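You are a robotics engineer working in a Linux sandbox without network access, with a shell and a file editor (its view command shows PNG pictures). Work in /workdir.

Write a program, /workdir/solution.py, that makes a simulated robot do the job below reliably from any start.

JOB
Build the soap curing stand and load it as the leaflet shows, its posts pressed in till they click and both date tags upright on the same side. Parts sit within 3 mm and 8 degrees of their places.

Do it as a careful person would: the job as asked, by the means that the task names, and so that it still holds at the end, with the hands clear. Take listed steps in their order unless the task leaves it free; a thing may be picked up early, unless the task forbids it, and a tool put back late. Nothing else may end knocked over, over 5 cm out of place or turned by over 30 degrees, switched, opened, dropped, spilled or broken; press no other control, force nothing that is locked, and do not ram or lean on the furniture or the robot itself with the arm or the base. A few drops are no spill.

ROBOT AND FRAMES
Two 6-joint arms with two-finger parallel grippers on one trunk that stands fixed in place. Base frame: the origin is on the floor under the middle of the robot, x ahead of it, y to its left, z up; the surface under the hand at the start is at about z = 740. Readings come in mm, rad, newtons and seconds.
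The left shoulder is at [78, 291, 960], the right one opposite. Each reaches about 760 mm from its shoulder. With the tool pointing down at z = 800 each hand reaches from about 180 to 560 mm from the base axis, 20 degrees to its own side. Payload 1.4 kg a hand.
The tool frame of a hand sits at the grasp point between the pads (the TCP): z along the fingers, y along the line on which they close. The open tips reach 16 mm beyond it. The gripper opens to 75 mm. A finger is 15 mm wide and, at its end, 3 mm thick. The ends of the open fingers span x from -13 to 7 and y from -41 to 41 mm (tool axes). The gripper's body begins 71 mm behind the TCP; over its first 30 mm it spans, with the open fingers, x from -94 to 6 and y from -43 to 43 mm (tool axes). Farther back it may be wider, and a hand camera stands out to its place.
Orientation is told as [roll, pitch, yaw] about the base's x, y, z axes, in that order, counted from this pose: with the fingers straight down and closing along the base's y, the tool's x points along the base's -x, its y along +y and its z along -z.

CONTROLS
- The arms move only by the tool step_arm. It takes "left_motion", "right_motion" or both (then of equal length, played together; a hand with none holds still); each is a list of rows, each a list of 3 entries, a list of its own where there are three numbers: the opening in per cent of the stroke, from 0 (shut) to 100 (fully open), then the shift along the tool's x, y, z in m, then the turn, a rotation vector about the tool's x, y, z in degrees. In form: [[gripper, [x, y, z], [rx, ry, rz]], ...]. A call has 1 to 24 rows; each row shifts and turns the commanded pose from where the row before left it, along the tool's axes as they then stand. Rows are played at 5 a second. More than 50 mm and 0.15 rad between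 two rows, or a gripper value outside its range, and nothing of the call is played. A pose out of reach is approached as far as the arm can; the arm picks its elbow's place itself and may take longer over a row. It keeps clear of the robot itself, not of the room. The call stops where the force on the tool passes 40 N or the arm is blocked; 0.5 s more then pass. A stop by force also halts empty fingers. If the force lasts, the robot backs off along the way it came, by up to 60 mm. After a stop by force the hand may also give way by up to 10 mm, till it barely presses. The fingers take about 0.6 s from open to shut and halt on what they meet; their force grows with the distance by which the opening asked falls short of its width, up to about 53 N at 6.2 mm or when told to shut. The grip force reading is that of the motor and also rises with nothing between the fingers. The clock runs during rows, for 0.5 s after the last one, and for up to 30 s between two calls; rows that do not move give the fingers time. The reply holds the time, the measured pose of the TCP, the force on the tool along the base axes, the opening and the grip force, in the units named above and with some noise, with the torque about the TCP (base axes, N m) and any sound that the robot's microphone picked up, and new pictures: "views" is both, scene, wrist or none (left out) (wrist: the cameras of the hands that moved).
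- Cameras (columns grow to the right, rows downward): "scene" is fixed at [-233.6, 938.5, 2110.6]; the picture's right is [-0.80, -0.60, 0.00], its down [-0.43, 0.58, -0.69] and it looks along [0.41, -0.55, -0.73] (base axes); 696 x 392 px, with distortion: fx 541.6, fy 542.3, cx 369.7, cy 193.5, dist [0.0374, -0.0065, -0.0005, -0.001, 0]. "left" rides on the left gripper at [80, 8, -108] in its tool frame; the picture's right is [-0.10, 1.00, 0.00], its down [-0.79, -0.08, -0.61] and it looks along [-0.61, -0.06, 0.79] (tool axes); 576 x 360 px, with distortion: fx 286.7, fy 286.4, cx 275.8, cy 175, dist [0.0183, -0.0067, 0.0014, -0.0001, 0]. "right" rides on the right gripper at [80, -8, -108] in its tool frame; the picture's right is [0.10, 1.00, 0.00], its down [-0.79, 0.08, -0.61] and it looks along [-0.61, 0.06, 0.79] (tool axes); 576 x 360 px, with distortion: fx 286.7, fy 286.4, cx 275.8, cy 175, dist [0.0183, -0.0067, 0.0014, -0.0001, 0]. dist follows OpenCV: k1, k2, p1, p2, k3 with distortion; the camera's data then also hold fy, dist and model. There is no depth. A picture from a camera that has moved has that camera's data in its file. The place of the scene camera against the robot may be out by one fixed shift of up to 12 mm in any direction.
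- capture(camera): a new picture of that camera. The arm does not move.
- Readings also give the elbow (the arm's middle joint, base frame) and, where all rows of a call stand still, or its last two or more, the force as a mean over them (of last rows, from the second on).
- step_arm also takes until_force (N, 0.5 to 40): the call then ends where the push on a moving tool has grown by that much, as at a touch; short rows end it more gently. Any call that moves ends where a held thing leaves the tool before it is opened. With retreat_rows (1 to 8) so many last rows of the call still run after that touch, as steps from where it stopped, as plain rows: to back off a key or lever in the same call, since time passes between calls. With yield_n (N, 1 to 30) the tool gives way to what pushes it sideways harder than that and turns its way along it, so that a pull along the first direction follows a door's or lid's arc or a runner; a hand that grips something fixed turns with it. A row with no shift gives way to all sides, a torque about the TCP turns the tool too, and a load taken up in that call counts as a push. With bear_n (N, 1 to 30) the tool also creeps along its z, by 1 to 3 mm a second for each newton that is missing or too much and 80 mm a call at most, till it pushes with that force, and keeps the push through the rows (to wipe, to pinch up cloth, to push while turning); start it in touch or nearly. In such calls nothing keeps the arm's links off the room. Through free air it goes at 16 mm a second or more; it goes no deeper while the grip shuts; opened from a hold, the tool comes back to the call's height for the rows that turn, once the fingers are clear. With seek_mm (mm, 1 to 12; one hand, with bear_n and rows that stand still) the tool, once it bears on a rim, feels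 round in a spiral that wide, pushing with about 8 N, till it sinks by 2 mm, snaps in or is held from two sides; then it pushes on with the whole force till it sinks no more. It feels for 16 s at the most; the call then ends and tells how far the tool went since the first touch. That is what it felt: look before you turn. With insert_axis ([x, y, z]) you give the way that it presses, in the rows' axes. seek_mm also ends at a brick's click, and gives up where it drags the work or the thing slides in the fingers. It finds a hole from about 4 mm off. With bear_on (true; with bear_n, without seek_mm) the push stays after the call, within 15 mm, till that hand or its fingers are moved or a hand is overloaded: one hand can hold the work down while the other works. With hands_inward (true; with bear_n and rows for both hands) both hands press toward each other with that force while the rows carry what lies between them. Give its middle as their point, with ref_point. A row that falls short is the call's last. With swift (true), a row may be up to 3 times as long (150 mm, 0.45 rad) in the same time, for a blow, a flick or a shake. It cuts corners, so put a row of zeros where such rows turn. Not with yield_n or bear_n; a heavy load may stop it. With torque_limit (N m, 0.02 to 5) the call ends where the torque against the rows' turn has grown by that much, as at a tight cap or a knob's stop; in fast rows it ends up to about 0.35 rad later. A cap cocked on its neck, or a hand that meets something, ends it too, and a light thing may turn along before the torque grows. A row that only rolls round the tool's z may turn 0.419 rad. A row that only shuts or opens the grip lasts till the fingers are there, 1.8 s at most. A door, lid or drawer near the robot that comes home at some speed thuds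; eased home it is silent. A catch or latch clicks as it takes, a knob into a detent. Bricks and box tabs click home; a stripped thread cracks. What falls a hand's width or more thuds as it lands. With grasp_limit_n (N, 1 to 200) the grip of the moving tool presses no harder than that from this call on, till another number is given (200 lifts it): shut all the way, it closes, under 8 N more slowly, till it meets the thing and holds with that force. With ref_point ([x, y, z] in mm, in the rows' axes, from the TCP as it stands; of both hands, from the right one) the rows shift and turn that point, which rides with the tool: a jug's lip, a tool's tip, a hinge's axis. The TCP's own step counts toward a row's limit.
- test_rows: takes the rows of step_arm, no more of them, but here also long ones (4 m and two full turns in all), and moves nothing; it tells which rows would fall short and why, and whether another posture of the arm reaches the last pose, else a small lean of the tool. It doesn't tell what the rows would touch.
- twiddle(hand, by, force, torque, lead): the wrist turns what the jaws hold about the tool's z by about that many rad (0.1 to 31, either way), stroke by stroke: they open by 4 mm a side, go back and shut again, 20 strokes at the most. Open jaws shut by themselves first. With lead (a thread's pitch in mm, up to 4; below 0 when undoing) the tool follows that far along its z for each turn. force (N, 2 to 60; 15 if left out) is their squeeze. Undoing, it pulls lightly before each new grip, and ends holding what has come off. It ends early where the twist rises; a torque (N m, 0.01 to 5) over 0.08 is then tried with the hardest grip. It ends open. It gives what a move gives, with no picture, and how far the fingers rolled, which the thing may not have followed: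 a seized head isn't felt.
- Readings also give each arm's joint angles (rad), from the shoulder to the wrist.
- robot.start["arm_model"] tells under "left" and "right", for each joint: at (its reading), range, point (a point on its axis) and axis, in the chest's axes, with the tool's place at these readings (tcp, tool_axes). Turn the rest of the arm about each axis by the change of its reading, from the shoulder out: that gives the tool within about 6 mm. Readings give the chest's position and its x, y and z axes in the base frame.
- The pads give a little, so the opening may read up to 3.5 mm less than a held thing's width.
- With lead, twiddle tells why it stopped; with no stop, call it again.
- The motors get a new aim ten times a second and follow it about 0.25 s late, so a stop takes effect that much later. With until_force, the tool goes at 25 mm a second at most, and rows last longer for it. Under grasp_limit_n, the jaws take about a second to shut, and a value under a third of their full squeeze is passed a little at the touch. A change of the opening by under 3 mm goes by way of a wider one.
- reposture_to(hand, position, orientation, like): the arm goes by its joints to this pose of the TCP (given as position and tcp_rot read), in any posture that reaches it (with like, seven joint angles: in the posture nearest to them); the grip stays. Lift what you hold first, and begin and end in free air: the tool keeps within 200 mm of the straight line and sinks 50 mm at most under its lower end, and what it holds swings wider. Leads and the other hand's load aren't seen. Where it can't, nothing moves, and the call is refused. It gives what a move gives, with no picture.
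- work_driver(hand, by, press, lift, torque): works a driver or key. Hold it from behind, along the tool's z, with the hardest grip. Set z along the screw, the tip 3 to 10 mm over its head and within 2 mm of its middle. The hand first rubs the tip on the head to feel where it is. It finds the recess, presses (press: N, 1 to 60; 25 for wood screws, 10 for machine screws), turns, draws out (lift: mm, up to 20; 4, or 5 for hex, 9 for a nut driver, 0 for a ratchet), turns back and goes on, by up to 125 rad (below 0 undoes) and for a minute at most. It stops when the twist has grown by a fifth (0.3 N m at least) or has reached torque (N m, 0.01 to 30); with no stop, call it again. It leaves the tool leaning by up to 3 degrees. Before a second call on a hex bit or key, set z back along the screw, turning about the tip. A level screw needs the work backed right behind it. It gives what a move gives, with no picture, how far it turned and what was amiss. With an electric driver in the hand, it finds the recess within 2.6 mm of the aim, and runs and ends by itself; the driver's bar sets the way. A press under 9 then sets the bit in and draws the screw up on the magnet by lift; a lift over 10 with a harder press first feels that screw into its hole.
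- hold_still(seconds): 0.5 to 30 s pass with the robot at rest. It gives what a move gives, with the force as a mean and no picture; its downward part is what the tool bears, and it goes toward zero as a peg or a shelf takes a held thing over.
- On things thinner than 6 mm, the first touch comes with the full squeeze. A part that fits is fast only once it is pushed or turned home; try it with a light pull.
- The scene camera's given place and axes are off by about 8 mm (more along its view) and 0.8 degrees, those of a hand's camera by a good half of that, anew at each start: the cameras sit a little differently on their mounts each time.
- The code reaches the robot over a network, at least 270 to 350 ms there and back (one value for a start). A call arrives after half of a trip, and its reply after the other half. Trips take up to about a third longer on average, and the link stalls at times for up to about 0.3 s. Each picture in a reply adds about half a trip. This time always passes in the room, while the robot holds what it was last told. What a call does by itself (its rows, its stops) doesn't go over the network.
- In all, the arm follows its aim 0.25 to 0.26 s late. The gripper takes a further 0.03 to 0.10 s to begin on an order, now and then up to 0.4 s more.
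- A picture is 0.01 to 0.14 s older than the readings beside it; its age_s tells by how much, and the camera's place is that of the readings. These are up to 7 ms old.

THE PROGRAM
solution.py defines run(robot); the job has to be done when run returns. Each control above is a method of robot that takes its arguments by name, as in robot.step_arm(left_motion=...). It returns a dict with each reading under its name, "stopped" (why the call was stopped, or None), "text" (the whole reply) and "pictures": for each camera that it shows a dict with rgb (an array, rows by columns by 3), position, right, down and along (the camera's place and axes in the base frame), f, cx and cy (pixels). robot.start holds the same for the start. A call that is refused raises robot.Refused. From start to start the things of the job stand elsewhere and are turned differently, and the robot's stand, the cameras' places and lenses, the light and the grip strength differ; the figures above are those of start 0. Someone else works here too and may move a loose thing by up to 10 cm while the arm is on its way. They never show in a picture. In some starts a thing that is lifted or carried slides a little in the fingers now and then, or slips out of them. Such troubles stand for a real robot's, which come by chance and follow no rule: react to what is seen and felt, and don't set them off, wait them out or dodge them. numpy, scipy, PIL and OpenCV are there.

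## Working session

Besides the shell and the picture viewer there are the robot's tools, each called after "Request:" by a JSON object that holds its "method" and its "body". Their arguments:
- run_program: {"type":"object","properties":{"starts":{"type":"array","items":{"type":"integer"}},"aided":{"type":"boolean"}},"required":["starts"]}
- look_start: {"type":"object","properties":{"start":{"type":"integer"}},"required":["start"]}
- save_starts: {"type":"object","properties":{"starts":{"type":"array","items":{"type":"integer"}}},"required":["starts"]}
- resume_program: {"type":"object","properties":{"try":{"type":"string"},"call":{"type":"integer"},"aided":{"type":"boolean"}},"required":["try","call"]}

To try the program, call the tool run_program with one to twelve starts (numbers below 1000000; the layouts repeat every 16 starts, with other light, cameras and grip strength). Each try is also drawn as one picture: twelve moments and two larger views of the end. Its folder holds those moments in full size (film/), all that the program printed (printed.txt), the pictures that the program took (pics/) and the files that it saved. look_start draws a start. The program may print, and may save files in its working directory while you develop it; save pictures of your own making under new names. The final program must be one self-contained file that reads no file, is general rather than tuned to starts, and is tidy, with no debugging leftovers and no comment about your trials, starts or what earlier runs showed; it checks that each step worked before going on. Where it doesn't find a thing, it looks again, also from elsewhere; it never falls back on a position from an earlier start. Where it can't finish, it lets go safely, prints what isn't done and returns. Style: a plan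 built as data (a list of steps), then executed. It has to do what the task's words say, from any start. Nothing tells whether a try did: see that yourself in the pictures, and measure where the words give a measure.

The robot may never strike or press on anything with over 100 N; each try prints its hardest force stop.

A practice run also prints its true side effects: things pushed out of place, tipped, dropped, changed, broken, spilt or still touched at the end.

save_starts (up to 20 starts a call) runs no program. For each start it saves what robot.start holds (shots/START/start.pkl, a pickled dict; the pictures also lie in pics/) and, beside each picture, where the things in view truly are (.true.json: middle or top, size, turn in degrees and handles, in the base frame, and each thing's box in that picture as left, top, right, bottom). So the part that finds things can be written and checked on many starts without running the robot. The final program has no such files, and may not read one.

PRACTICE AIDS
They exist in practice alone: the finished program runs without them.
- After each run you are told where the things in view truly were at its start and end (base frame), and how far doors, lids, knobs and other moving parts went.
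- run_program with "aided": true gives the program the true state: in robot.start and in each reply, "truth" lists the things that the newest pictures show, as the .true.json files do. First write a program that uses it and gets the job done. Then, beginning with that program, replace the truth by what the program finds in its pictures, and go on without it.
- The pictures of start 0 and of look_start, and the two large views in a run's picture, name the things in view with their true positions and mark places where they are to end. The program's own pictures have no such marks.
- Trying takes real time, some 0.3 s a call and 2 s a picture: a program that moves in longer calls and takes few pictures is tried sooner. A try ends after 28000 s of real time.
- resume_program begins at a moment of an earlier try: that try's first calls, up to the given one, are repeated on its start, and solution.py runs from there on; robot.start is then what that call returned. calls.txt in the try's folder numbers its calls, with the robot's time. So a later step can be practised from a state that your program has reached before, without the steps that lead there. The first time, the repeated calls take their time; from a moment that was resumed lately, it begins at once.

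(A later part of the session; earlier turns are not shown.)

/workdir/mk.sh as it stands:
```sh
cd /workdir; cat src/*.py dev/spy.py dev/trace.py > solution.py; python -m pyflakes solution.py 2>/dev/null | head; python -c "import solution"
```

```bash
cd /workdir && sh mk.sh && wc -l solution.py src/*.py && python -c "import ast;ast.parse(open('solution.py').read())" && ls runs | tail -5
```

```text
  2493 solution.py
    98 src/10_geometry.py
   206 src/20_arm.py
   128 src/25_shapes.py
   280 src/30_picture.py
   167 src/40_trays.py
   246 src/45_search.py
   105 src/50_room.py
   333 src/60_planner.py
   344 src/70_scene.py
   459 src/80_job.py
    42 src/90_plan.py
  4901 total
031_start111
031_start112
031_start113
031_start116
031_start122
```

Request:
{"method": "run_program", "body": {"starts": [114,115,117,118,119,120,121,123,124,125,126,127], "aided": true}}

```text
start 114: the program ran to its end; ended at 1057 s after 502 calls; force stops 0; side effects: none; picture: runs/032_start114/film.png
truly, at the start (base frame, mm): curing stand base middle [536.0, -222.0, 761.0], turned -90.0 degrees; upper deck middle [396.0, -222.0, 775.0], turned -90.0 degrees; fresh charcoal soap middle [481.0, -523.0, 771.0], turned 3.0 degrees; fresh clay soap middle [641.0, 50.0, 751.0], turned 160.0 degrees; fresh charcoal soap middle [683.0, -514.0, 765.0], turned -9.0 degrees; fresh clay soap middle [320.0, -74.0, 771.0], turned -176.0 degrees; fresh charcoal soap middle [497.0, 140.0, 771.0], turned -147.0 degrees; fresh clay soap middle [628.0, -638.0, 751.0], turned -116.0 degrees; fresh rose soap middle [623.0, 177.0, 751.0], turned -70.0 degrees; fresh honey soap middle [324.0, -671.0, 769.0], turned 16.0 degrees; fresh rose soap middle [435.0, 14.0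, 771.0], turned 149.0 degrees; fresh honey soap middle [477.0, -691.0, 765.0], turned -67.0 degrees; fresh rose soap middle [556.0, 278.0, 765.0], turned 120.0 degrees; fresh honey soap middle [483.0, -449.0, 771.0], turned 61.0 degrees; blue date tag middle [348.0, -572.0, 766.0], turned -90.0 degrees; orange date tag middle [348.0, -482.0, 766.0], turned -90.0 degrees
truly, at the end (base frame, mm): curing stand base middle [536.0, -222.0, 761.0], turned -90.0 degrees; upper deck middle [535.0, -222.0, 875.0], turned -90.0 degrees; fresh charcoal soap middle [535.0, -185.0, 789.0], turned 90.0 degrees; fresh clay soap middle [537.0, -143.0, 789.0], turned -90.0 degrees; fresh charcoal soap middle [537.0, -301.0, 789.0], turned -90.0 degrees; fresh clay soap middle [537.0, -343.0, 789.0], turned 90.0 degrees; fresh charcoal soap middle [537.0, -101.0, 789.0], turned -90.0 degrees; fresh clay soap middle [537.0, -259.0, 789.0], turned 90.0 degrees; fresh rose soap middle [534.0, -186.0, 879.0], turned 90.0 degrees; fresh honey soap middle [537.0, -258.0, 879.0], turned 90.0 degrees; fresh rose soap middle [535.0, -301.0, 879.0], turned 91.0 degrees; fresh honey soap middle [534.0, -342.0, 879.0], turned -90.0 degrees; fresh rose soap middle [536.0, -102.0, 879.0], turned 90.0 degrees; fresh honey soap middle [536.0, -145.0, 879.0], turned 90.0 degrees; blue date tag middle [500.0, -221.0, 784.0], turned -90.0 degrees; orange date tag middle [500.0, -223.0, 874.0], turned 90.0 degrees
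END calls 502 cpu 106 troubles 0 seated 19

start 115: the program ran to its end; ended at 1022 s after 483 calls; force stops 0; side effects: none; picture: runs/032_start115/film.png
truly, at the start (base frame, mm): curing stand base middle [552.0, -77.0, 761.0], turned 89.0 degrees; upper deck middle [420.0, -119.0, 775.0], turned -92.0 degrees; fresh charcoal soap middle [377.0, -385.0, 771.0], turned -3.0 degrees; fresh clay soap middle [552.0, 233.0, 771.0], turned 72.0 degrees; fresh charcoal soap middle [568.0, -501.0, 771.0], turned 104.0 degrees; fresh clay soap middle [436.0, 225.0, 771.0], turned -90.0 degrees; fresh charcoal soap middle [411.0, 379.0, 769.0], turned 40.0 degrees; fresh clay soap middle [296.0, -281.0, 765.0], turned -178.0 degrees; fresh rose soap middle [432.0, 161.0, 771.0], turned 22.0 degrees; fresh honey soap middle [397.0, -475.0, 771.0], turned 80.0 degrees; fresh rose soap middle [463.0, 292.0, 771.0], turned -33.0 degrees; fresh honey soap middle [463.0, -403.0, 771.0], turned 28.0 degrees; fresh rose soap middle [575.0, 434.0, 765.0], turned -141.0 degrees; fresh honey soap middle [616.0, -321.0, 769.0], turned -69.0 degrees; blue date tag middle [348.0, -422.0, 766.0], turned -90.0 degrees; orange date tag middle [348.0, -332.0, 766.0], turned -90.0 degrees
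truly, at the end (base frame, mm): curing stand base middle [553.0, -77.0, 761.0], turned 89.0 degrees; upper deck middle [553.0, -77.0, 875.0], turned 89.0 degrees; fresh charcoal soap middle [551.0, -197.0, 789.0], turned -91.0 degrees; fresh clay soap middle [554.0, -40.0, 789.0], turned 89.0 degrees; fresh charcoal soap middle [553.0, -112.0, 789.0], turned 89.0 degrees; fresh clay soap middle [554.0, 45.0, 789.0], turned -91.0 degrees; fresh charcoal soap middle [554.0, 3.0, 789.0], turned 89.0 degrees; fresh clay soap middle [550.0, -154.0, 789.0], turned -91.0 degrees; fresh rose soap middle [551.0, -113.0, 879.0], turned 90.0 degrees; fresh honey soap middle [554.0, -40.0, 879.0], turned 89.0 degrees; fresh rose soap middle [551.0, -198.0, 879.0], turned -91.0 degrees; fresh honey soap middle [551.0, -155.0, 879.0], turned 89.0 degrees; fresh rose soap middle [555.0, 2.0, 879.0], turned -92.0 degrees; fresh honey soap middle [554.0, 44.0, 879.0], turned -91.0 degrees; orange date tag middle [588.0, -78.0, 880.0], turned 91.0 degrees; corner post middle [521.0, 86.0, 806.0], turned 10.0 degrees
Trying again: the post does not sit in its place
END calls 483 cpu 108 troubles 1 seated 19

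start 117: the program ran to its end; ended at 990 s after 463 calls; force stops 0; side effects: none; picture: runs/032_start117/film.png
truly, at the start (base frame, mm): curing stand base middle [536.0, -122.0, 761.0], turned -90.0 degrees; upper deck middle [396.0, -122.0, 775.0], turned -90.0 degrees; fresh charcoal soap middle [418.0, -448.0, 771.0], turned 70.0 degrees; fresh clay soap middle [535.0, 167.0, 771.0], turned 97.0 degrees; fresh charcoal soap middle [436.0, -357.0, 771.0], turned -90.0 degrees; fresh clay soap middle [474.0, 300.0, 771.0], turned 85.0 degrees; fresh charcoal soap middle [415.0, 174.0, 771.0], turned -73.0 degrees; fresh clay soap middle [463.0, -532.0, 771.0], turned -65.0 degrees; fresh rose soap middle [493.0, 233.0, 771.0], turned 72.0 degrees; fresh honey soap middle [300.0, -526.0, 765.0], turned 174.0 degrees; fresh rose soap middle [434.0, 394.0, 765.0], turned 86.0 degrees; fresh honey soap middle [563.0, -441.0, 771.0], turned 97.0 degrees; fresh rose soap middle [630.0, 328.0, 751.0], turned 5.0 degrees; fresh honey soap middle [553.0, -524.0, 771.0], turned 62.0 degrees; blue date tag middle [348.0, -472.0, 766.0], turned -90.0 degrees; orange date tag middle [348.0, -382.0, 766.0], turned -90.0 degrees
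truly, at the end (base frame, mm): curing stand base middle [536.0, -122.0, 761.0], turned -90.0 degrees; upper deck middle [537.0, -121.0, 875.0], turned -90.0 degrees; fresh charcoal soap middle [536.0, -85.0, 789.0], turned 90.0 degrees; fresh clay soap middle [535.0, -157.0, 789.0], turned -90.0 degrees; fresh charcoal soap middle [536.0, -201.0, 789.0], turned -90.0 degrees; fresh clay soap middle [537.0, -44.0, 789.0], turned 89.0 degrees; fresh charcoal soap middle [536.0, -1.0, 789.0], turned -90.0 degrees; fresh clay soap middle [537.0, -244.0, 789.0], turned -90.0 degrees; fresh rose soap middle [537.0, 1.0, 879.0], turned 90.0 degrees; fresh honey soap middle [538.0, -242.0, 879.0], turned -90.0 degrees; fresh rose soap middle [538.0, -85.0, 879.0], turned 90.0 degrees; fresh honey soap middle [536.0, -158.0, 879.0], turned 90.0 degrees; fresh rose soap middle [536.0, -200.0, 879.0], turned 90.0 degrees; fresh honey soap middle [537.0, -43.0, 879.0], turned 90.0 degrees; blue date tag middle [501.0, -123.0, 784.0], turned 90.0 degrees; orange date tag middle [499.0, -121.0, 874.0], turned 90.0 degrees
Trying again: the charcoal soap is not seen in its place
Trying again: the blue tag has moved too far in the fingers
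END calls 463 cpu 94 troubles 2 seated 19

start 118: the program ran to its end; ended at 955 s after 451 calls; force stops 0; side effects: none; picture: runs/032_start118/film.png
truly, at the start (base frame, mm): curing stand base middle [486.0, -172.0, 761.0], turned -90.0 degrees; upper deck middle [346.0, -172.0, 775.0], turned -90.0 degrees; fresh charcoal soap middle [594.0, -469.0, 765.0], turned 80.0 degrees; fresh clay soap middle [445.0, 171.0, 771.0], turned 121.0 degrees; fresh charcoal soap middle [332.0, -446.0, 771.0], turned 175.0 degrees; fresh clay soap middle [247.0, 66.0, 765.0], turned 180.0 degrees; fresh charcoal soap middle [420.0, 245.0, 771.0], turned -76.0 degrees; fresh clay soap middle [378.0, -379.0, 771.0], turned -80.0 degrees; fresh rose soap middle [585.0, 99.0, 751.0], turned 107.0 degrees; fresh honey soap middle [566.0, -546.0, 769.0], turned 127.0 degrees; fresh rose soap middle [641.0, 149.0, 765.0], turned 165.0 degrees; fresh honey soap middle [500.0, -628.0, 769.0], turned -148.0 degrees; fresh rose soap middle [358.0, 52.0, 771.0], turned 81.0 degrees; fresh honey soap middle [403.0, -457.0, 771.0], turned -97.0 degrees; blue date tag middle [298.0, -522.0, 766.0], turned -90.0 degrees; orange date tag middle [298.0, -432.0, 766.0], turned -90.0 degrees
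truly, at the end (base frame, mm): curing stand base middle [486.0, -172.0, 761.0], turned -90.0 degrees; upper deck middle [486.0, -173.0, 875.0], turned -90.0 degrees; fresh charcoal soap middle [487.0, -251.0, 789.0], turned 90.0 degrees; fresh clay soap middle [485.0, -208.0, 789.0], turned 91.0 degrees; fresh charcoal soap middle [486.0, -137.0, 789.0], turned -90.0 degrees; fresh clay soap middle [486.0, -93.0, 789.0], turned 91.0 degrees; fresh charcoal soap middle [485.0, -52.0, 789.0], turned -90.0 degrees; fresh clay soap middle [487.0, -294.0, 789.0], turned -90.0 degrees; fresh rose soap middle [487.0, -137.0, 879.0], turned 91.0 degrees; fresh honey soap middle [485.0, -210.0, 879.0], turned -90.0 degrees; fresh rose soap middle [485.0, -52.0, 879.0], turned 89.0 degrees; fresh honey soap middle [487.0, -295.0, 879.0], turned -89.0 degrees; fresh rose soap middle [487.0, -251.0, 879.0], turned 91.0 degrees; fresh honey soap middle [485.0, -95.0, 879.0], turned -89.0 degrees; blue date tag middle [450.0, -172.0, 784.0], turned 91.0 degrees; orange date tag middle [449.0, -172.0, 874.0], turned 91.0 degrees
END calls 451 cpu 124 troubles 0 seated 19

start 119: the program ran to its end; ended at 924 s after 422 calls; force stops 0; side effects: none; picture: runs/032_start119/film.png
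truly, at the start (base frame, mm): curing stand base middle [486.0, -122.0, 761.0], turned -90.0 degrees; upper deck middle [346.0, -122.0, 775.0], turned -90.0 degrees; fresh clay soap middle [419.0, 292.0, 771.0], turned 170.0 degrees; fresh charcoal soap middle [386.0, -357.0, 771.0], turned -90.0 degrees; fresh clay soap middle [345.0, 399.0, 765.0], turned -153.0 degrees; fresh charcoal soap middle [500.0, 220.0, 771.0], turned -72.0 degrees; fresh clay soap middle [488.0, -340.0, 771.0], turned -67.0 degrees; fresh rose soap middle [497.0, 289.0, 771.0], turned 70.0 degrees; fresh honey soap middle [565.0, -409.0, 769.0], turned 67.0 degrees; fresh rose soap middle [624.0, 253.0, 765.0], turned -62.0 degrees; fresh honey soap middle [473.0, -469.0, 771.0], turned -59.0 degrees; fresh rose soap middle [565.0, 146.0, 765.0], turned 3.0 degrees; fresh honey soap middle [318.0, -544.0, 771.0], turned 94.0 degrees; blue date tag middle [298.0, -472.0, 766.0], turned -90.0 degrees; orange date tag middle [298.0, -382.0, 766.0], turned -90.0 degrees; corner post middle [298.0, 263.0, 802.0], turned -90.0 degrees
truly, at the end (base frame, mm): curing stand base middle [486.0, -122.0, 761.0], turned -90.0 degrees; upper deck middle [487.0, -123.0, 875.0], turned -90.0 degrees; fresh charcoal soap middle [487.0, -201.0, 789.0], turned 90.0 degrees; fresh clay soap middle [487.0, -159.0, 789.0], turned 90.0 degrees; fresh charcoal soap middle [486.0, -86.0, 789.0], turned -90.0 degrees; fresh clay soap middle [487.0, -44.0, 789.0], turned 90.0 degrees; fresh charcoal soap middle [485.0, -1.0, 789.0], turned -90.0 degrees; fresh clay soap middle [487.0, -244.0, 789.0], turned -90.0 degrees; fresh rose soap middle [487.0, -3.0, 879.0], turned 90.0 degrees; fresh honey soap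 middle [488.0, -159.0, 879.0], turned 90.0 degrees; fresh rose soap middle [488.0, -86.0, 879.0], turned -89.0 degrees; fresh honey soap middle [487.0, -45.0, 879.0], turned -91.0 degrees; fresh rose soap middle [487.0, -202.0, 879.0], turned 90.0 degrees; fresh honey soap middle [486.0, -244.0, 879.0], turned 90.0 degrees; blue date tag middle [451.0, -123.0, 784.0], turned 90.0 degrees; orange date tag middle [450.0, -122.0, 874.0], turned 90.0 degrees
END calls 422 cpu 110 troubles 0 seated 19

start 120: the program ran to its end; ended at 981 s after 476 calls; force stops 0; side effects: none; picture: runs/032_start120/film.png
truly, at the start (base frame, mm): curing stand base middle [586.0, -122.0, 761.0], turned -90.0 degrees; upper deck middle [446.0, -122.0, 775.0], turned -90.0 degrees; fresh charcoal soap middle [603.0, -382.0, 771.0], turned 102.0 degrees; fresh clay soap middle [613.0, 188.0, 771.0], turned -47.0 degrees; fresh charcoal soap middle [484.0, -586.0, 751.0], turned -76.0 degrees; fresh clay soap middle [496.0, 415.0, 765.0], turned 110.0 degrees; fresh charcoal soap middle [611.0, 114.0, 771.0], turned 81.0 degrees; fresh clay soap middle [486.0, -481.0, 771.0], turned -90.0 degrees; fresh rose soap middle [703.0, 198.0, 765.0], turned -179.0 degrees; fresh honey soap middle [496.0, -429.0, 771.0], turned -66.0 degrees; fresh rose soap middle [485.0, 242.0, 771.0], turned 106.0 degrees; fresh honey soap middle [623.0, -532.0, 771.0], turned 9.0 degrees; fresh rose soap middle [581.0, 264.0, 771.0], turned -118.0 degrees; fresh honey soap middle [376.0, -563.0, 770.0], turned 126.0 degrees; blue date tag middle [398.0, -472.0, 766.0], turned -90.0 degrees; orange date tag middle [398.0, -382.0, 766.0], turned -90.0 degrees
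truly, at the end (base frame, mm): curing stand base middle [586.0, -122.0, 761.0], turned -90.0 degrees; upper deck middle [586.0, -121.0, 875.0], turned -90.0 degrees; fresh charcoal soap middle [587.0, -200.0, 789.0], turned 89.0 degrees; fresh clay soap middle [588.0, -157.0, 789.0], turned -90.0 degrees; fresh charcoal soap middle [588.0, -86.0, 789.0], turned 90.0 degrees; fresh clay soap middle [588.0, -43.0, 789.0], turned 90.0 degrees; fresh charcoal soap middle [587.0, -1.0, 789.0], turned 90.0 degrees; fresh clay soap middle [586.0, -243.0, 789.0], turned -90.0 degrees; fresh rose soap middle [585.0, -1.0, 879.0], turned -89.0 degrees; fresh honey soap middle [585.0, -242.0, 879.0], turned -90.0 degrees; fresh rose soap middle [587.0, -199.0, 879.0], turned 90.0 degrees; fresh honey soap middle [585.0, -43.0, 879.0], turned 91.0 degrees; fresh rose soap middle [585.0, -86.0, 879.0], turned -90.0 degrees; fresh honey soap middle [586.0, -157.0, 879.0], turned -89.0 degrees; blue date tag middle [551.0, -121.0, 784.0], turned 90.0 degrees; orange date tag middle [548.0, -121.0, 874.0], turned 90.0 degrees
Trying again: the charcoal soap slipped out of the fingers
END calls 476 cpu 90 troubles 1 seated 19

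start 121: the program ran to its end; ended at 1021 s after 490 calls; force stops 0; side effects: none; picture: runs/032_start121/film.png
truly, at the start (base frame, mm): curing stand base middle [586.0, -72.0, 761.0], turned -90.0 degrees; upper deck middle [436.0, -94.0, 775.0], turned 95.0 degrees; fresh charcoal soap middle [503.0, -311.0, 771.0], turned -87.0 degrees; fresh clay soap middle [530.0, 352.0, 771.0], turned 7.0 degrees; fresh charcoal soap middle [400.0, -538.0, 751.0], turned -80.0 degrees; fresh clay soap middle [592.0, 152.0, 771.0], turned 86.0 degrees; fresh charcoal soap middle [668.0, 338.0, 769.0], turned -58.0 degrees; fresh clay soap middle [687.0, -484.0, 751.0], turned 9.0 degrees; fresh rose soap middle [434.0, 450.0, 765.0], turned -72.0 degrees; fresh honey soap middle [527.0, -370.0, 771.0], turned -120.0 degrees; fresh rose soap middle [603.0, 241.0, 771.0], turned -17.0 degrees; fresh honey soap middle [497.0, -511.0, 770.0], turned 28.0 degrees; fresh rose soap middle [482.0, 200.0, 771.0], turned 132.0 degrees; fresh honey soap middle [662.0, -370.0, 769.0], turned 107.0 degrees; blue date tag middle [398.0, -422.0, 766.0], turned -90.0 degrees; orange date tag middle [398.0, -332.0, 766.0], turned -90.0 degrees
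truly, at the end (base frame, mm): curing stand base middle [586.0, -72.0, 761.0], turned -90.0 degrees; upper deck middle [586.0, -71.0, 875.0], turned -90.0 degrees; fresh charcoal soap middle [586.0, -150.0, 789.0], turned -90.0 degrees; fresh clay soap middle [587.0, 6.0, 789.0], turned 90.0 degrees; fresh charcoal soap middle [587.0, -36.0, 789.0], turned -90.0 degrees; fresh clay soap middle [587.0, -192.0, 789.0], turned 91.0 degrees; fresh charcoal soap middle [587.0, 50.0, 789.0], turned -90.0 degrees; fresh clay soap middle [586.0, -108.0, 789.0], turned -90.0 degrees; fresh rose soap middle [587.0, 51.0, 879.0], turned -90.0 degrees; fresh honey soap middle [588.0, -191.0, 879.0], turned -90.0 degrees; fresh rose soap middle [586.0, -36.0, 879.0], turned -90.0 degrees; fresh honey soap middle [585.0, -108.0, 879.0], turned 90.0 degrees; fresh rose soap middle [588.0, -148.0, 879.0], turned 90.0 degrees; fresh honey soap middle [586.0, 6.0, 879.0], turned 90.0 degrees; blue date tag middle [550.0, -72.0, 784.0], turned 90.0 degrees; orange date tag middle [549.0, -71.0, 874.0], turned 90.0 degrees
END calls 490 cpu 100 troubles 0 seated 19

start 123: the program ran to its end; ended at 930 s after 444 calls; force stops 0; side effects: none; picture: runs/032_start123/film.png
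truly, at the start (base frame, mm): curing stand base middle [486.0, -22.0, 761.0], turned -90.0 degrees; upper deck middle [346.0, -22.0, 775.0], turned -90.0 degrees; fresh charcoal soap middle [278.0, -474.0, 769.0], turned 146.0 degrees; fresh clay soap middle [485.0, 207.0, 771.0], turned 133.0 degrees; fresh charcoal soap middle [533.0, -264.0, 771.0], turned 112.0 degrees; fresh clay soap middle [371.0, 333.0, 771.0], turned 104.0 degrees; fresh charcoal soap middle [421.0, 424.0, 765.0], turned -92.0 degrees; fresh clay soap middle [354.0, -443.0, 771.0], turned 28.0 degrees; fresh rose soap middle [514.0, 348.0, 771.0], turned -43.0 degrees; fresh honey soap middle [617.0, -463.0, 765.0], turned 30.0 degrees; fresh honey soap middle [372.0, -332.0, 771.0], turned 170.0 degrees; fresh rose soap middle [314.0, 486.0, 765.0], turned 134.0 degrees; fresh honey soap middle [457.0, -361.0, 771.0], turned -40.0 degrees; blue date tag middle [298.0, -372.0, 766.0], turned -90.0 degrees; orange date tag middle [298.0, -282.0, 766.0], turned -90.0 degrees; corner post middle [298.0, 363.0, 802.0], turned -90.0 degrees
truly, at the end (base frame, mm): curing stand base middle [486.0, -22.0, 761.0], turned -90.0 degrees; upper deck middle [486.0, -21.0, 875.0], turned -90.0 degrees; fresh charcoal soap middle [485.0, 13.0, 789.0], turned -90.0 degrees; fresh clay soap middle [486.0, -59.0, 789.0], turned 90.0 degrees; fresh charcoal soap middle [485.0, -101.0, 789.0], turned 90.0 degrees; fresh clay soap middle [487.0, 57.0, 789.0], turned 90.0 degrees; fresh charcoal soap middle [486.0, 98.0, 789.0], turned -90.0 degrees; fresh clay soap middle [487.0, -143.0, 789.0], turned 90.0 degrees; fresh rose soap middle [485.0, 14.0, 879.0], turned -90.0 degrees; fresh honey soap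 middle [486.0, 58.0, 879.0], turned 90.0 degrees; fresh rose soap middle [485.0, -99.0, 879.0], turned 89.0 degrees; fresh honey soap middle [485.0, -58.0, 879.0], turned 90.0 degrees; fresh rose soap middle [486.0, 99.0, 879.0], turned 90.0 degrees; fresh honey soap middle [486.0, -143.0, 879.0], turned -91.0 degrees; blue date tag middle [449.0, -23.0, 784.0], turned -90.0 degrees; orange date tag middle [448.0, -22.0, 874.0], turned -90.0 degrees
END calls 444 cpu 106 troubles 0 seated 19

start 124: the program ran to its end; ended at 1012 s after 469 calls; force stops 0; side effects: none; picture: runs/032_start124/film.png
truly, at the start (base frame, mm): curing stand base middle [586.0, -172.0, 761.0], turned -90.0 degrees; upper deck middle [446.0, -172.0, 775.0], turned -90.0 degrees; fresh charcoal soap middle [477.0, -449.0, 771.0], turned 88.0 degrees; fresh clay soap middle [612.0, 54.0, 771.0], turned -82.0 degrees; fresh charcoal soap middle [595.0, -507.0, 771.0], turned -126.0 degrees; fresh clay soap middle [422.0, 333.0, 765.0], turned -26.0 degrees; fresh charcoal soap middle [498.0, 308.0, 765.0], turned 154.0 degrees; fresh clay soap middle [665.0, -439.0, 765.0], turned 174.0 degrees; fresh rose soap middle [457.0, 123.0, 771.0], turned -40.0 degrees; fresh honey soap middle [383.0, -622.0, 765.0], turned -105.0 degrees; fresh rose soap middle [544.0, 85.0, 771.0], turned -12.0 degrees; fresh honey soap middle [624.0, -639.0, 751.0], turned 100.0 degrees; fresh rose soap middle [568.0, 332.0, 765.0], turned -151.0 degrees; fresh honey soap middle [591.0, -407.0, 771.0], turned -90.0 degrees; blue date tag middle [398.0, -522.0, 766.0], turned -90.0 degrees; orange date tag middle [398.0, -432.0, 766.0], turned -90.0 degrees
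truly, at the end (base frame, mm): curing stand base middle [586.0, -172.0, 761.0], turned -90.0 degrees; upper deck middle [586.0, -171.0, 875.0], turned -90.0 degrees; fresh charcoal soap middle [587.0, -250.0, 789.0], turned 90.0 degrees; fresh clay soap middle [587.0, -292.0, 789.0], turned -90.0 degrees; fresh charcoal soap middle [587.0, -136.0, 789.0], turned -90.0 degrees; fresh clay soap middle [587.0, -93.0, 789.0], turned -90.0 degrees; fresh charcoal soap middle [587.0, -52.0, 789.0], turned 90.0 degrees; fresh clay soap middle [587.0, -208.0, 789.0], turned 90.0 degrees; fresh rose soap middle [586.0, -135.0, 879.0], turned -90.0 degrees; fresh honey soap middle [587.0, -92.0, 879.0], turned -90.0 degrees; fresh rose soap middle [586.0, -250.0, 879.0], turned -90.0 degrees; fresh honey soap middle [586.0, -206.0, 879.0], turned 90.0 degrees; fresh rose soap middle [585.0, -51.0, 879.0], turned -90.0 degrees; fresh honey soap middle [586.0, -292.0, 879.0], turned -90.0 degrees; blue date tag middle [550.0, -173.0, 784.0], turned 90.0 degrees; orange date tag middle [550.0, -170.0, 874.0], turned 90.0 degrees
END calls 469 cpu 91 troubles 0 seated 19

start 125: the program ran to its end; ended at 954 s after 450 calls; force stops 0; side effects: none; picture: runs/032_start125/film.png
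truly, at the start (base frame, mm): curing stand base middle [486.0, -72.0, 761.0], turned -90.0 degrees; upper deck middle [346.0, -72.0, 775.0], turned -90.0 degrees; fresh charcoal soap middle [434.0, -355.0, 771.0], turned -104.0 degrees; fresh clay soap middle [453.0, 167.0, 771.0], turned -119.0 degrees; fresh charcoal soap middle [284.0, -517.0, 769.0], turned -49.0 degrees; fresh clay soap middle [603.0, 297.0, 765.0], turned -123.0 degrees; fresh charcoal soap middle [545.0, 389.0, 751.0], turned -100.0 degrees; fresh clay soap middle [407.0, -458.0, 771.0], turned 60.0 degrees; fresh rose soap middle [395.0, 430.0, 765.0], turned 173.0 degrees; fresh honey soap middle [495.0, -451.0, 771.0], turned 173.0 degrees; fresh rose soap middle [552.0, 197.0, 770.0], turned 124.0 degrees; fresh honey soap middle [565.0, -484.0, 769.0], turned -79.0 degrees; fresh rose soap middle [461.0, 366.0, 770.0], turned 20.0 degrees; fresh honey soap middle [671.0, -340.0, 765.0], turned 174.0 degrees; blue date tag middle [298.0, -422.0, 766.0], turned -90.0 degrees; orange date tag middle [298.0, -332.0, 766.0], turned -90.0 degrees
truly, at the end (base frame, mm): curing stand base middle [486.0, -72.0, 761.0], turned -90.0 degrees; upper deck middle [487.0, -73.0, 875.0], turned -90.0 degrees; fresh charcoal soap middle [486.0, -37.0, 789.0], turned -90.0 degrees; fresh clay soap middle [486.0, 6.0, 789.0], turned -90.0 degrees; fresh charcoal soap middle [486.0, -151.0, 789.0], turned 90.0 degrees; fresh clay soap middle [487.0, -107.0, 789.0], turned -90.0 degrees; fresh charcoal soap middle [486.0, 48.0, 789.0], turned -90.0 degrees; fresh clay soap middle [486.0, -194.0, 789.0], turned 90.0 degrees; fresh rose soap middle [488.0, -152.0, 879.0], turned 90.0 degrees; fresh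 honey soap middle [486.0, -194.0, 879.0], turned -90.0 degrees; fresh rose soap middle [487.0, 47.0, 879.0], turned 90.0 degrees; fresh honey soap middle [486.0, 5.0, 879.0], turned -90.0 degrees; fresh rose soap middle [486.0, -38.0, 879.0], turned -90.0 degrees; fresh honey soap middle [487.0, -108.0, 879.0], turned 91.0 degrees; blue date tag middle [450.0, -72.0, 784.0], turned 90.0 degrees; orange date tag middle [449.0, -73.0, 874.0], turned -90.0 degrees
Trying again: the post slipped out of the fingers
END calls 450 cpu 130 troubles 1 seated 19

start 126: the program ran to its end; ended at 916 s after 443 calls; force stops 0; side effects: none; picture: runs/032_start126/film.png
truly, at the start (base frame, mm): curing stand base middle [486.0, -22.0, 761.0], turned -90.0 degrees; upper deck middle [346.0, -22.0, 775.0], turned -90.0 degrees; fresh charcoal soap middle [461.0, -470.0, 769.0], turned -163.0 degrees; fresh clay soap middle [555.0, 347.0, 770.0], turned 129.0 degrees; fresh charcoal soap middle [612.0, -451.0, 765.0], turned -14.0 degrees; fresh clay soap middle [386.0, 275.0, 771.0], turned -90.0 degrees; fresh charcoal soap middle [390.0, 413.0, 771.0], turned 22.0 degrees; fresh clay soap middle [405.0, -343.0, 771.0], turned -81.0 degrees; fresh rose soap middle [452.0, 430.0, 769.0], turned 162.0 degrees; fresh honey soap middle [367.0, -491.0, 751.0], turned -107.0 degrees; fresh rose soap middle [530.0, 255.0, 771.0], turned 177.0 degrees; fresh honey soap middle [665.0, -306.0, 765.0], turned 70.0 degrees; fresh rose soap middle [427.0, 343.0, 771.0], turned -85.0 degrees; fresh honey soap middle [503.0, -361.0, 771.0], turned 155.0 degrees; blue date tag middle [298.0, -372.0, 766.0], turned -90.0 degrees; orange date tag middle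 [298.0, -282.0, 766.0], turned -90.0 degrees
truly, at the end (base frame, mm): curing stand base middle [486.0, -22.0, 761.0], turned -90.0 degrees; upper deck middle [487.0, -23.0, 875.0], turned -90.0 degrees; fresh charcoal soap middle [487.0, 14.0, 789.0], turned -90.0 degrees; fresh clay soap middle [487.0, -58.0, 789.0], turned 90.0 degrees; fresh charcoal soap middle [486.0, -101.0, 789.0], turned 90.0 degrees; fresh charcoal soap middle [485.0, 100.0, 789.0], turned 90.0 degrees; fresh clay soap middle [486.0, -143.0, 789.0], turned -90.0 degrees; fresh rose soap middle [487.0, -103.0, 879.0], turned 90.0 degrees; fresh honey soap middle [486.0, -59.0, 879.0], turned -91.0 degrees; fresh rose soap middle [487.0, 97.0, 879.0], turned -90.0 degrees; fresh honey soap middle [488.0, 55.0, 879.0], turned 90.0 degrees; fresh rose soap middle [487.0, 13.0, 879.0], turned -90.0 degrees; fresh honey soap middle [486.0, -144.0, 879.0], turned 90.0 degrees; blue date tag middle [450.0, -21.0, 784.0], turned -90.0 degrees; orange date tag middle [449.0, -22.0, 874.0], turned -90.0 degrees; corner post middle [452.0, -184.0, 806.0], turned -81.0 degrees
Trying again: the post is not seen in its place
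END calls 443 cpu 121 troubles 1 seated 19

start 127: the program ran to its end; ended at 1165 s after 506 calls; force stops 0; side effects: none; picture: runs/032_start127/film.png
truly, at the start (base frame, mm): curing stand base middle [536.0, -222.0, 761.0], turned -90.0 degrees; upper deck middle [397.0, -243.0, 775.0], turned 82.0 degrees; fresh charcoal soap middle [702.0, -618.0, 765.0], turned -173.0 degrees; fresh clay soap middle [425.0, 62.0, 771.0], turned 94.0 degrees; fresh charcoal soap middle [438.0, -507.0, 771.0], turned 44.0 degrees; fresh clay soap middle [591.0, 204.0, 771.0], turned 179.0 degrees; fresh charcoal soap middle [559.0, 41.0, 771.0], turned 3.0 degrees; fresh clay soap middle [336.0, -671.0, 765.0], turned -86.0 degrees; fresh rose soap middle [640.0, 67.0, 765.0], turned 68.0 degrees; fresh honey soap middle [517.0, -501.0, 771.0], turned -28.0 degrees; fresh rose soap middle [466.0, 242.0, 751.0], turned -78.0 degrees; fresh honey soap middle [481.0, -593.0, 771.0], turned -150.0 degrees; fresh rose soap middle [436.0, 13.0, 771.0], turned -90.0 degrees; fresh honey soap middle [398.0, -594.0, 771.0], turned -136.0 degrees; blue date tag middle [348.0, -572.0, 766.0], turned -90.0 degrees; orange date tag middle [348.0, -482.0, 766.0], turned -90.0 degrees
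truly, at the end (base frame, mm): curing stand base middle [537.0, -222.0, 761.0], turned -90.0 degrees; upper deck middle [536.0, -221.0, 875.0], turned -90.0 degrees; fresh charcoal soap middle [538.0, -300.0, 789.0], turned -90.0 degrees; fresh clay soap middle [536.0, -258.0, 789.0], turned 90.0 degrees; fresh charcoal soap middle [537.0, -186.0, 789.0], turned 90.0 degrees; fresh clay soap middle [536.0, -144.0, 789.0], turned -91.0 degrees; fresh charcoal soap middle [538.0, -100.0, 789.0], turned -90.0 degrees; fresh clay soap middle [538.0, -343.0, 789.0], turned 90.0 degrees; fresh rose soap middle [537.0, -185.0, 879.0], turned 91.0 degrees; fresh honey soap middle [537.0, -258.0, 879.0], turned -90.0 degrees; fresh rose soap middle [535.0, -101.0, 879.0], turned 90.0 degrees; fresh honey soap middle [536.0, -342.0, 879.0], turned -90.0 degrees; fresh rose soap middle [536.0, -299.0, 879.0], turned -90.0 degrees; fresh honey soap middle [537.0, -143.0, 879.0], turned -90.0 degrees; blue date tag middle [501.0, -222.0, 784.0], turned 90.0 degrees; orange date tag middle [499.0, -222.0, 874.0], turned 90.0 degrees
Trying again: the charcoal soap is not seen in its place
END calls 506 cpu 128 troubles 1 seated 19
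```

```bash
cd /workdir && cat dev/t27.py; grep -n "" runs/032_start115/log.txt | tail -60 | cut -c1-260
```

```text
from ld import *
for d in sys.argv[1:]:
    R=Run(d);last={}
    for n in range(1,len(R.L)):
        for u in R.truth(n) or []:
            if 'tag' in u['name'] or 'deck' in u['name'] or 'base' in u['name']: last[u['name']]=(n,u['centre'],u['tilt'])
    print(d,len(R.L),last)
681:  HOME rose soap 1.9 
682:   #443 t935/937/103 l n1  [538.8   1.1 906.8] F [-6.4  4.3 -1.5] w 21.6 36.5  
683:  sunk to -0 [-1.4  1.6  2.4  0.7 -1.4 -0.9]
684:   #444 t936/938/103 l n1  [540.9  -0.1 905.3] F [ 2.3 -2.3  1.4] w 29.4 0.1  
685:   #445 t938/938/103 l n5  [532.8  -1.4 942.1] F [ 1.3 -0.5 -0.3] w 29.4 0.1  
686:   #446 picture left
687:  tray [-1.7 -0.4 -2.   0.5  0.1  0. ]
688:   #447 t942/941/103 l n16  [ 475.6   16.3 1010.2] F [ 5.4 -3.7  2.1] w 0.0 40.4  
689:   #448 picture left
690:   #449 t946/943/103 l n13  [ 433.3  -65.7 1015.5] F [-2.8  3.4 -2.8] w 0.0 40.6  
691:   #450 picture left
692:  STOCK [('deck', 'S'), ('honey ', 'S'), ('honey ', 'S'), ('honey ', 'S'), ('rose s', 'S'), ('rose s', 'S'), ('rose s', 'S')]
693:MOVE orange tag [ 345.8 -333.3  768.3] right w3 lean 40>40 askew 0 cost 4.7 SEAT [584.5 -78.2 878.8]
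694:   #451 t956/953/107 l n24  [ 304.2  487.6 1035.1] F [2.6 1.8 1.6] w 0.0 40.8  
695:   #452 t958/954/107 l n5  [ 165.5  510.3 1021.9] F [ 0.8 -0.1  0.2] w 0.0 40.9  
696:   #453 t961/956/107 r n13  [ 344.3 -313.3  835.3] F [ 0.2 -0.4  1.9] w 25.4 0.0  
697:   #454 picture right
698:  confirm orange tag [ 2.2  2.9 -0.2 -0.  -0.7  0.1] share 0.56 n66
699:   #455 t965/958/107 r n12 until=18 [ 344.  -330.9  780.1] F [ 0.5 -0.4  0.8] w 25.4 0.1  
700:   #456 t966/960/107 r n1 grasp=40 [ 344.2 -332.   779.7] F [-2.4 -0.8  1. ] w 2.1 52.7  
701:   #457 t968/962/107 r n4  [ 344.4 -332.8  804.3] F [ 0.6  0.2 -1.5] w 1.9 52.7  
702:   #458 t974/966/107 r n24  [ 440.6 -205.3  998.9] F [-3.8 -0.9 -1.7] w 1.9 53.1  
703:   #459 t979/970/107 r n24  [541.5 -89.2 995.1] F [-4.9 -1.9 -2.5] w 1.9 53.3  
704:   #460 t982/972/107 r n9  [571.8 -80.  956.4] F [-2.1  0.1  0.6] w 1.9 53.0  
705:   #461 picture right
706:  load [-0.1  0.5  0.7 -0.   0.1 -0. ] share 0.94 n54 rel [-11.8   0.2  59.9  -0.6   0.4  -0.2]
707:  tray [ 0.8 -0.3  0.7  0.1  0.  -0.1]
708:   #462 t984/975/107 r n5  [575.2 -78.9 948.4] F [-2.8 -0.9 -1.5] w 1.9 52.8  
709:   #463 t985/975/107 r n1  [575.8 -80.1 955.4] F [ 0.3 -0.5  0.7] w 1.9 52.8  
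710:   #464 t986/976/107 r n1  [573.9 -79.7 953.5] F [-5.8 -1.  -1.3] w 1.9 52.9  
711:   #465 t989/978/107 r n7  [581.8 -79.6 924.8] F [0.1 0.5 1.1] w 1.9 52.8  
712:   #466 picture right
713:  tray [ 1.1  0.7  0.8  0.1  0.  -0.3]
714:   #467 t991/980/107 r n4  [584.7 -81.1 907.6] F [4.3 0.7 0.7] w 1.9 52.9  
715:   #468 t992/981/107 r n3  [584.  -79.2 903.9] F [-2.7 -1.1  4.8] w 1.9 53.1  
716:  sunk to 2 [-0.6  2.9  5.9  0.8  0.2  0.2]
717:   #469 t993/982/107 r n2  [584.4 -78.7 902.5] F [ 1.9 -2.3 10.8] w 1.9 53.1  
718:  sunk to -3 [-0.1  3.7  4.5  1.6 -0.1  0.3]
719:   #470 t995/984/107 r n2  [584.9 -78.6 901.3] F [-0.1 -3.2 13.7] w 1.9 53.0  
720:  sunk to -8 [ 0.4  3.9  3.3  2.  -0.2  0.2]
721:   #471 t996/986/107 r n2  [585.1 -78.3 900.6] F [-2.2 -3.5 16.2] w 1.9 53.4  
722:  sunk to -12 [ 0.6  4.4  2.5  2.6 -0.1  0.2]
723:   #472 picture right
724:  tray [-0.6 -0.7  0.7  0.1 -0.   0. ]
725:  HOME orange tag 2.5 
726:   #473 t998/989/108 r n4  [585.4 -77.  903.2] F [-6.7 -1.5  2.6] w 1.9 53.1  
727:  sunk to 0 [ 2.5  5.1  5.2  2.  -0.1 -0.1]
728:   #474 t1000/991/108 r n1  [587.  -76.6 905.1] F [1.9 0.4 1.2] w 7.9 0.5  
729:   #475 t1001/992/108 r n5  [583.5 -92.2 928.4] F [-2.9 -1.3 -1.9] w 7.8 0.0  
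730:   #476 picture right
731:  tray [ 1.4 -1.   0.9  0.1 -0.  -0.1]
732:   #477 t1008/996/108 r n24  [508.7 -77.5 962.7] F [-3.9 -1.8 -2.7] w 0.2 41.0  
733:   #478 t1013/998/108 r n24  [477.1 -38.1 995.3] F [-0.2 -1.2 -2.2] w 0.2 40.9  
734:   #479 t1014/999/108 r n2  [477.4 -37.3 998.8] F [-3.3 -2.7 -2. ] w 0.2 41.2  
735:   #480 picture right
736:   #481 t1018/1001/108 r n12  [ 478.4 -126.   999.9] F [4.  1.4 2. ] w 0.2 40.2  
737:   #482 picture right
738:  STOCK [('deck', 'S'), ('honey ', 'S'), ('honey ', 'S'), ('honey ', 'S'), ('rose s', 'S'), ('rose s', 'S'), ('rose s', 'S'), ('orange', 'S')]
739:   #483 t1022/1004/108 r n13  [ 256.4 -444.  1020.5] F [ 2.3 -0.4  0.8] w 0.2 40.4  
740:!! END calls 483 cpu 108 troubles 1 seated 19
```

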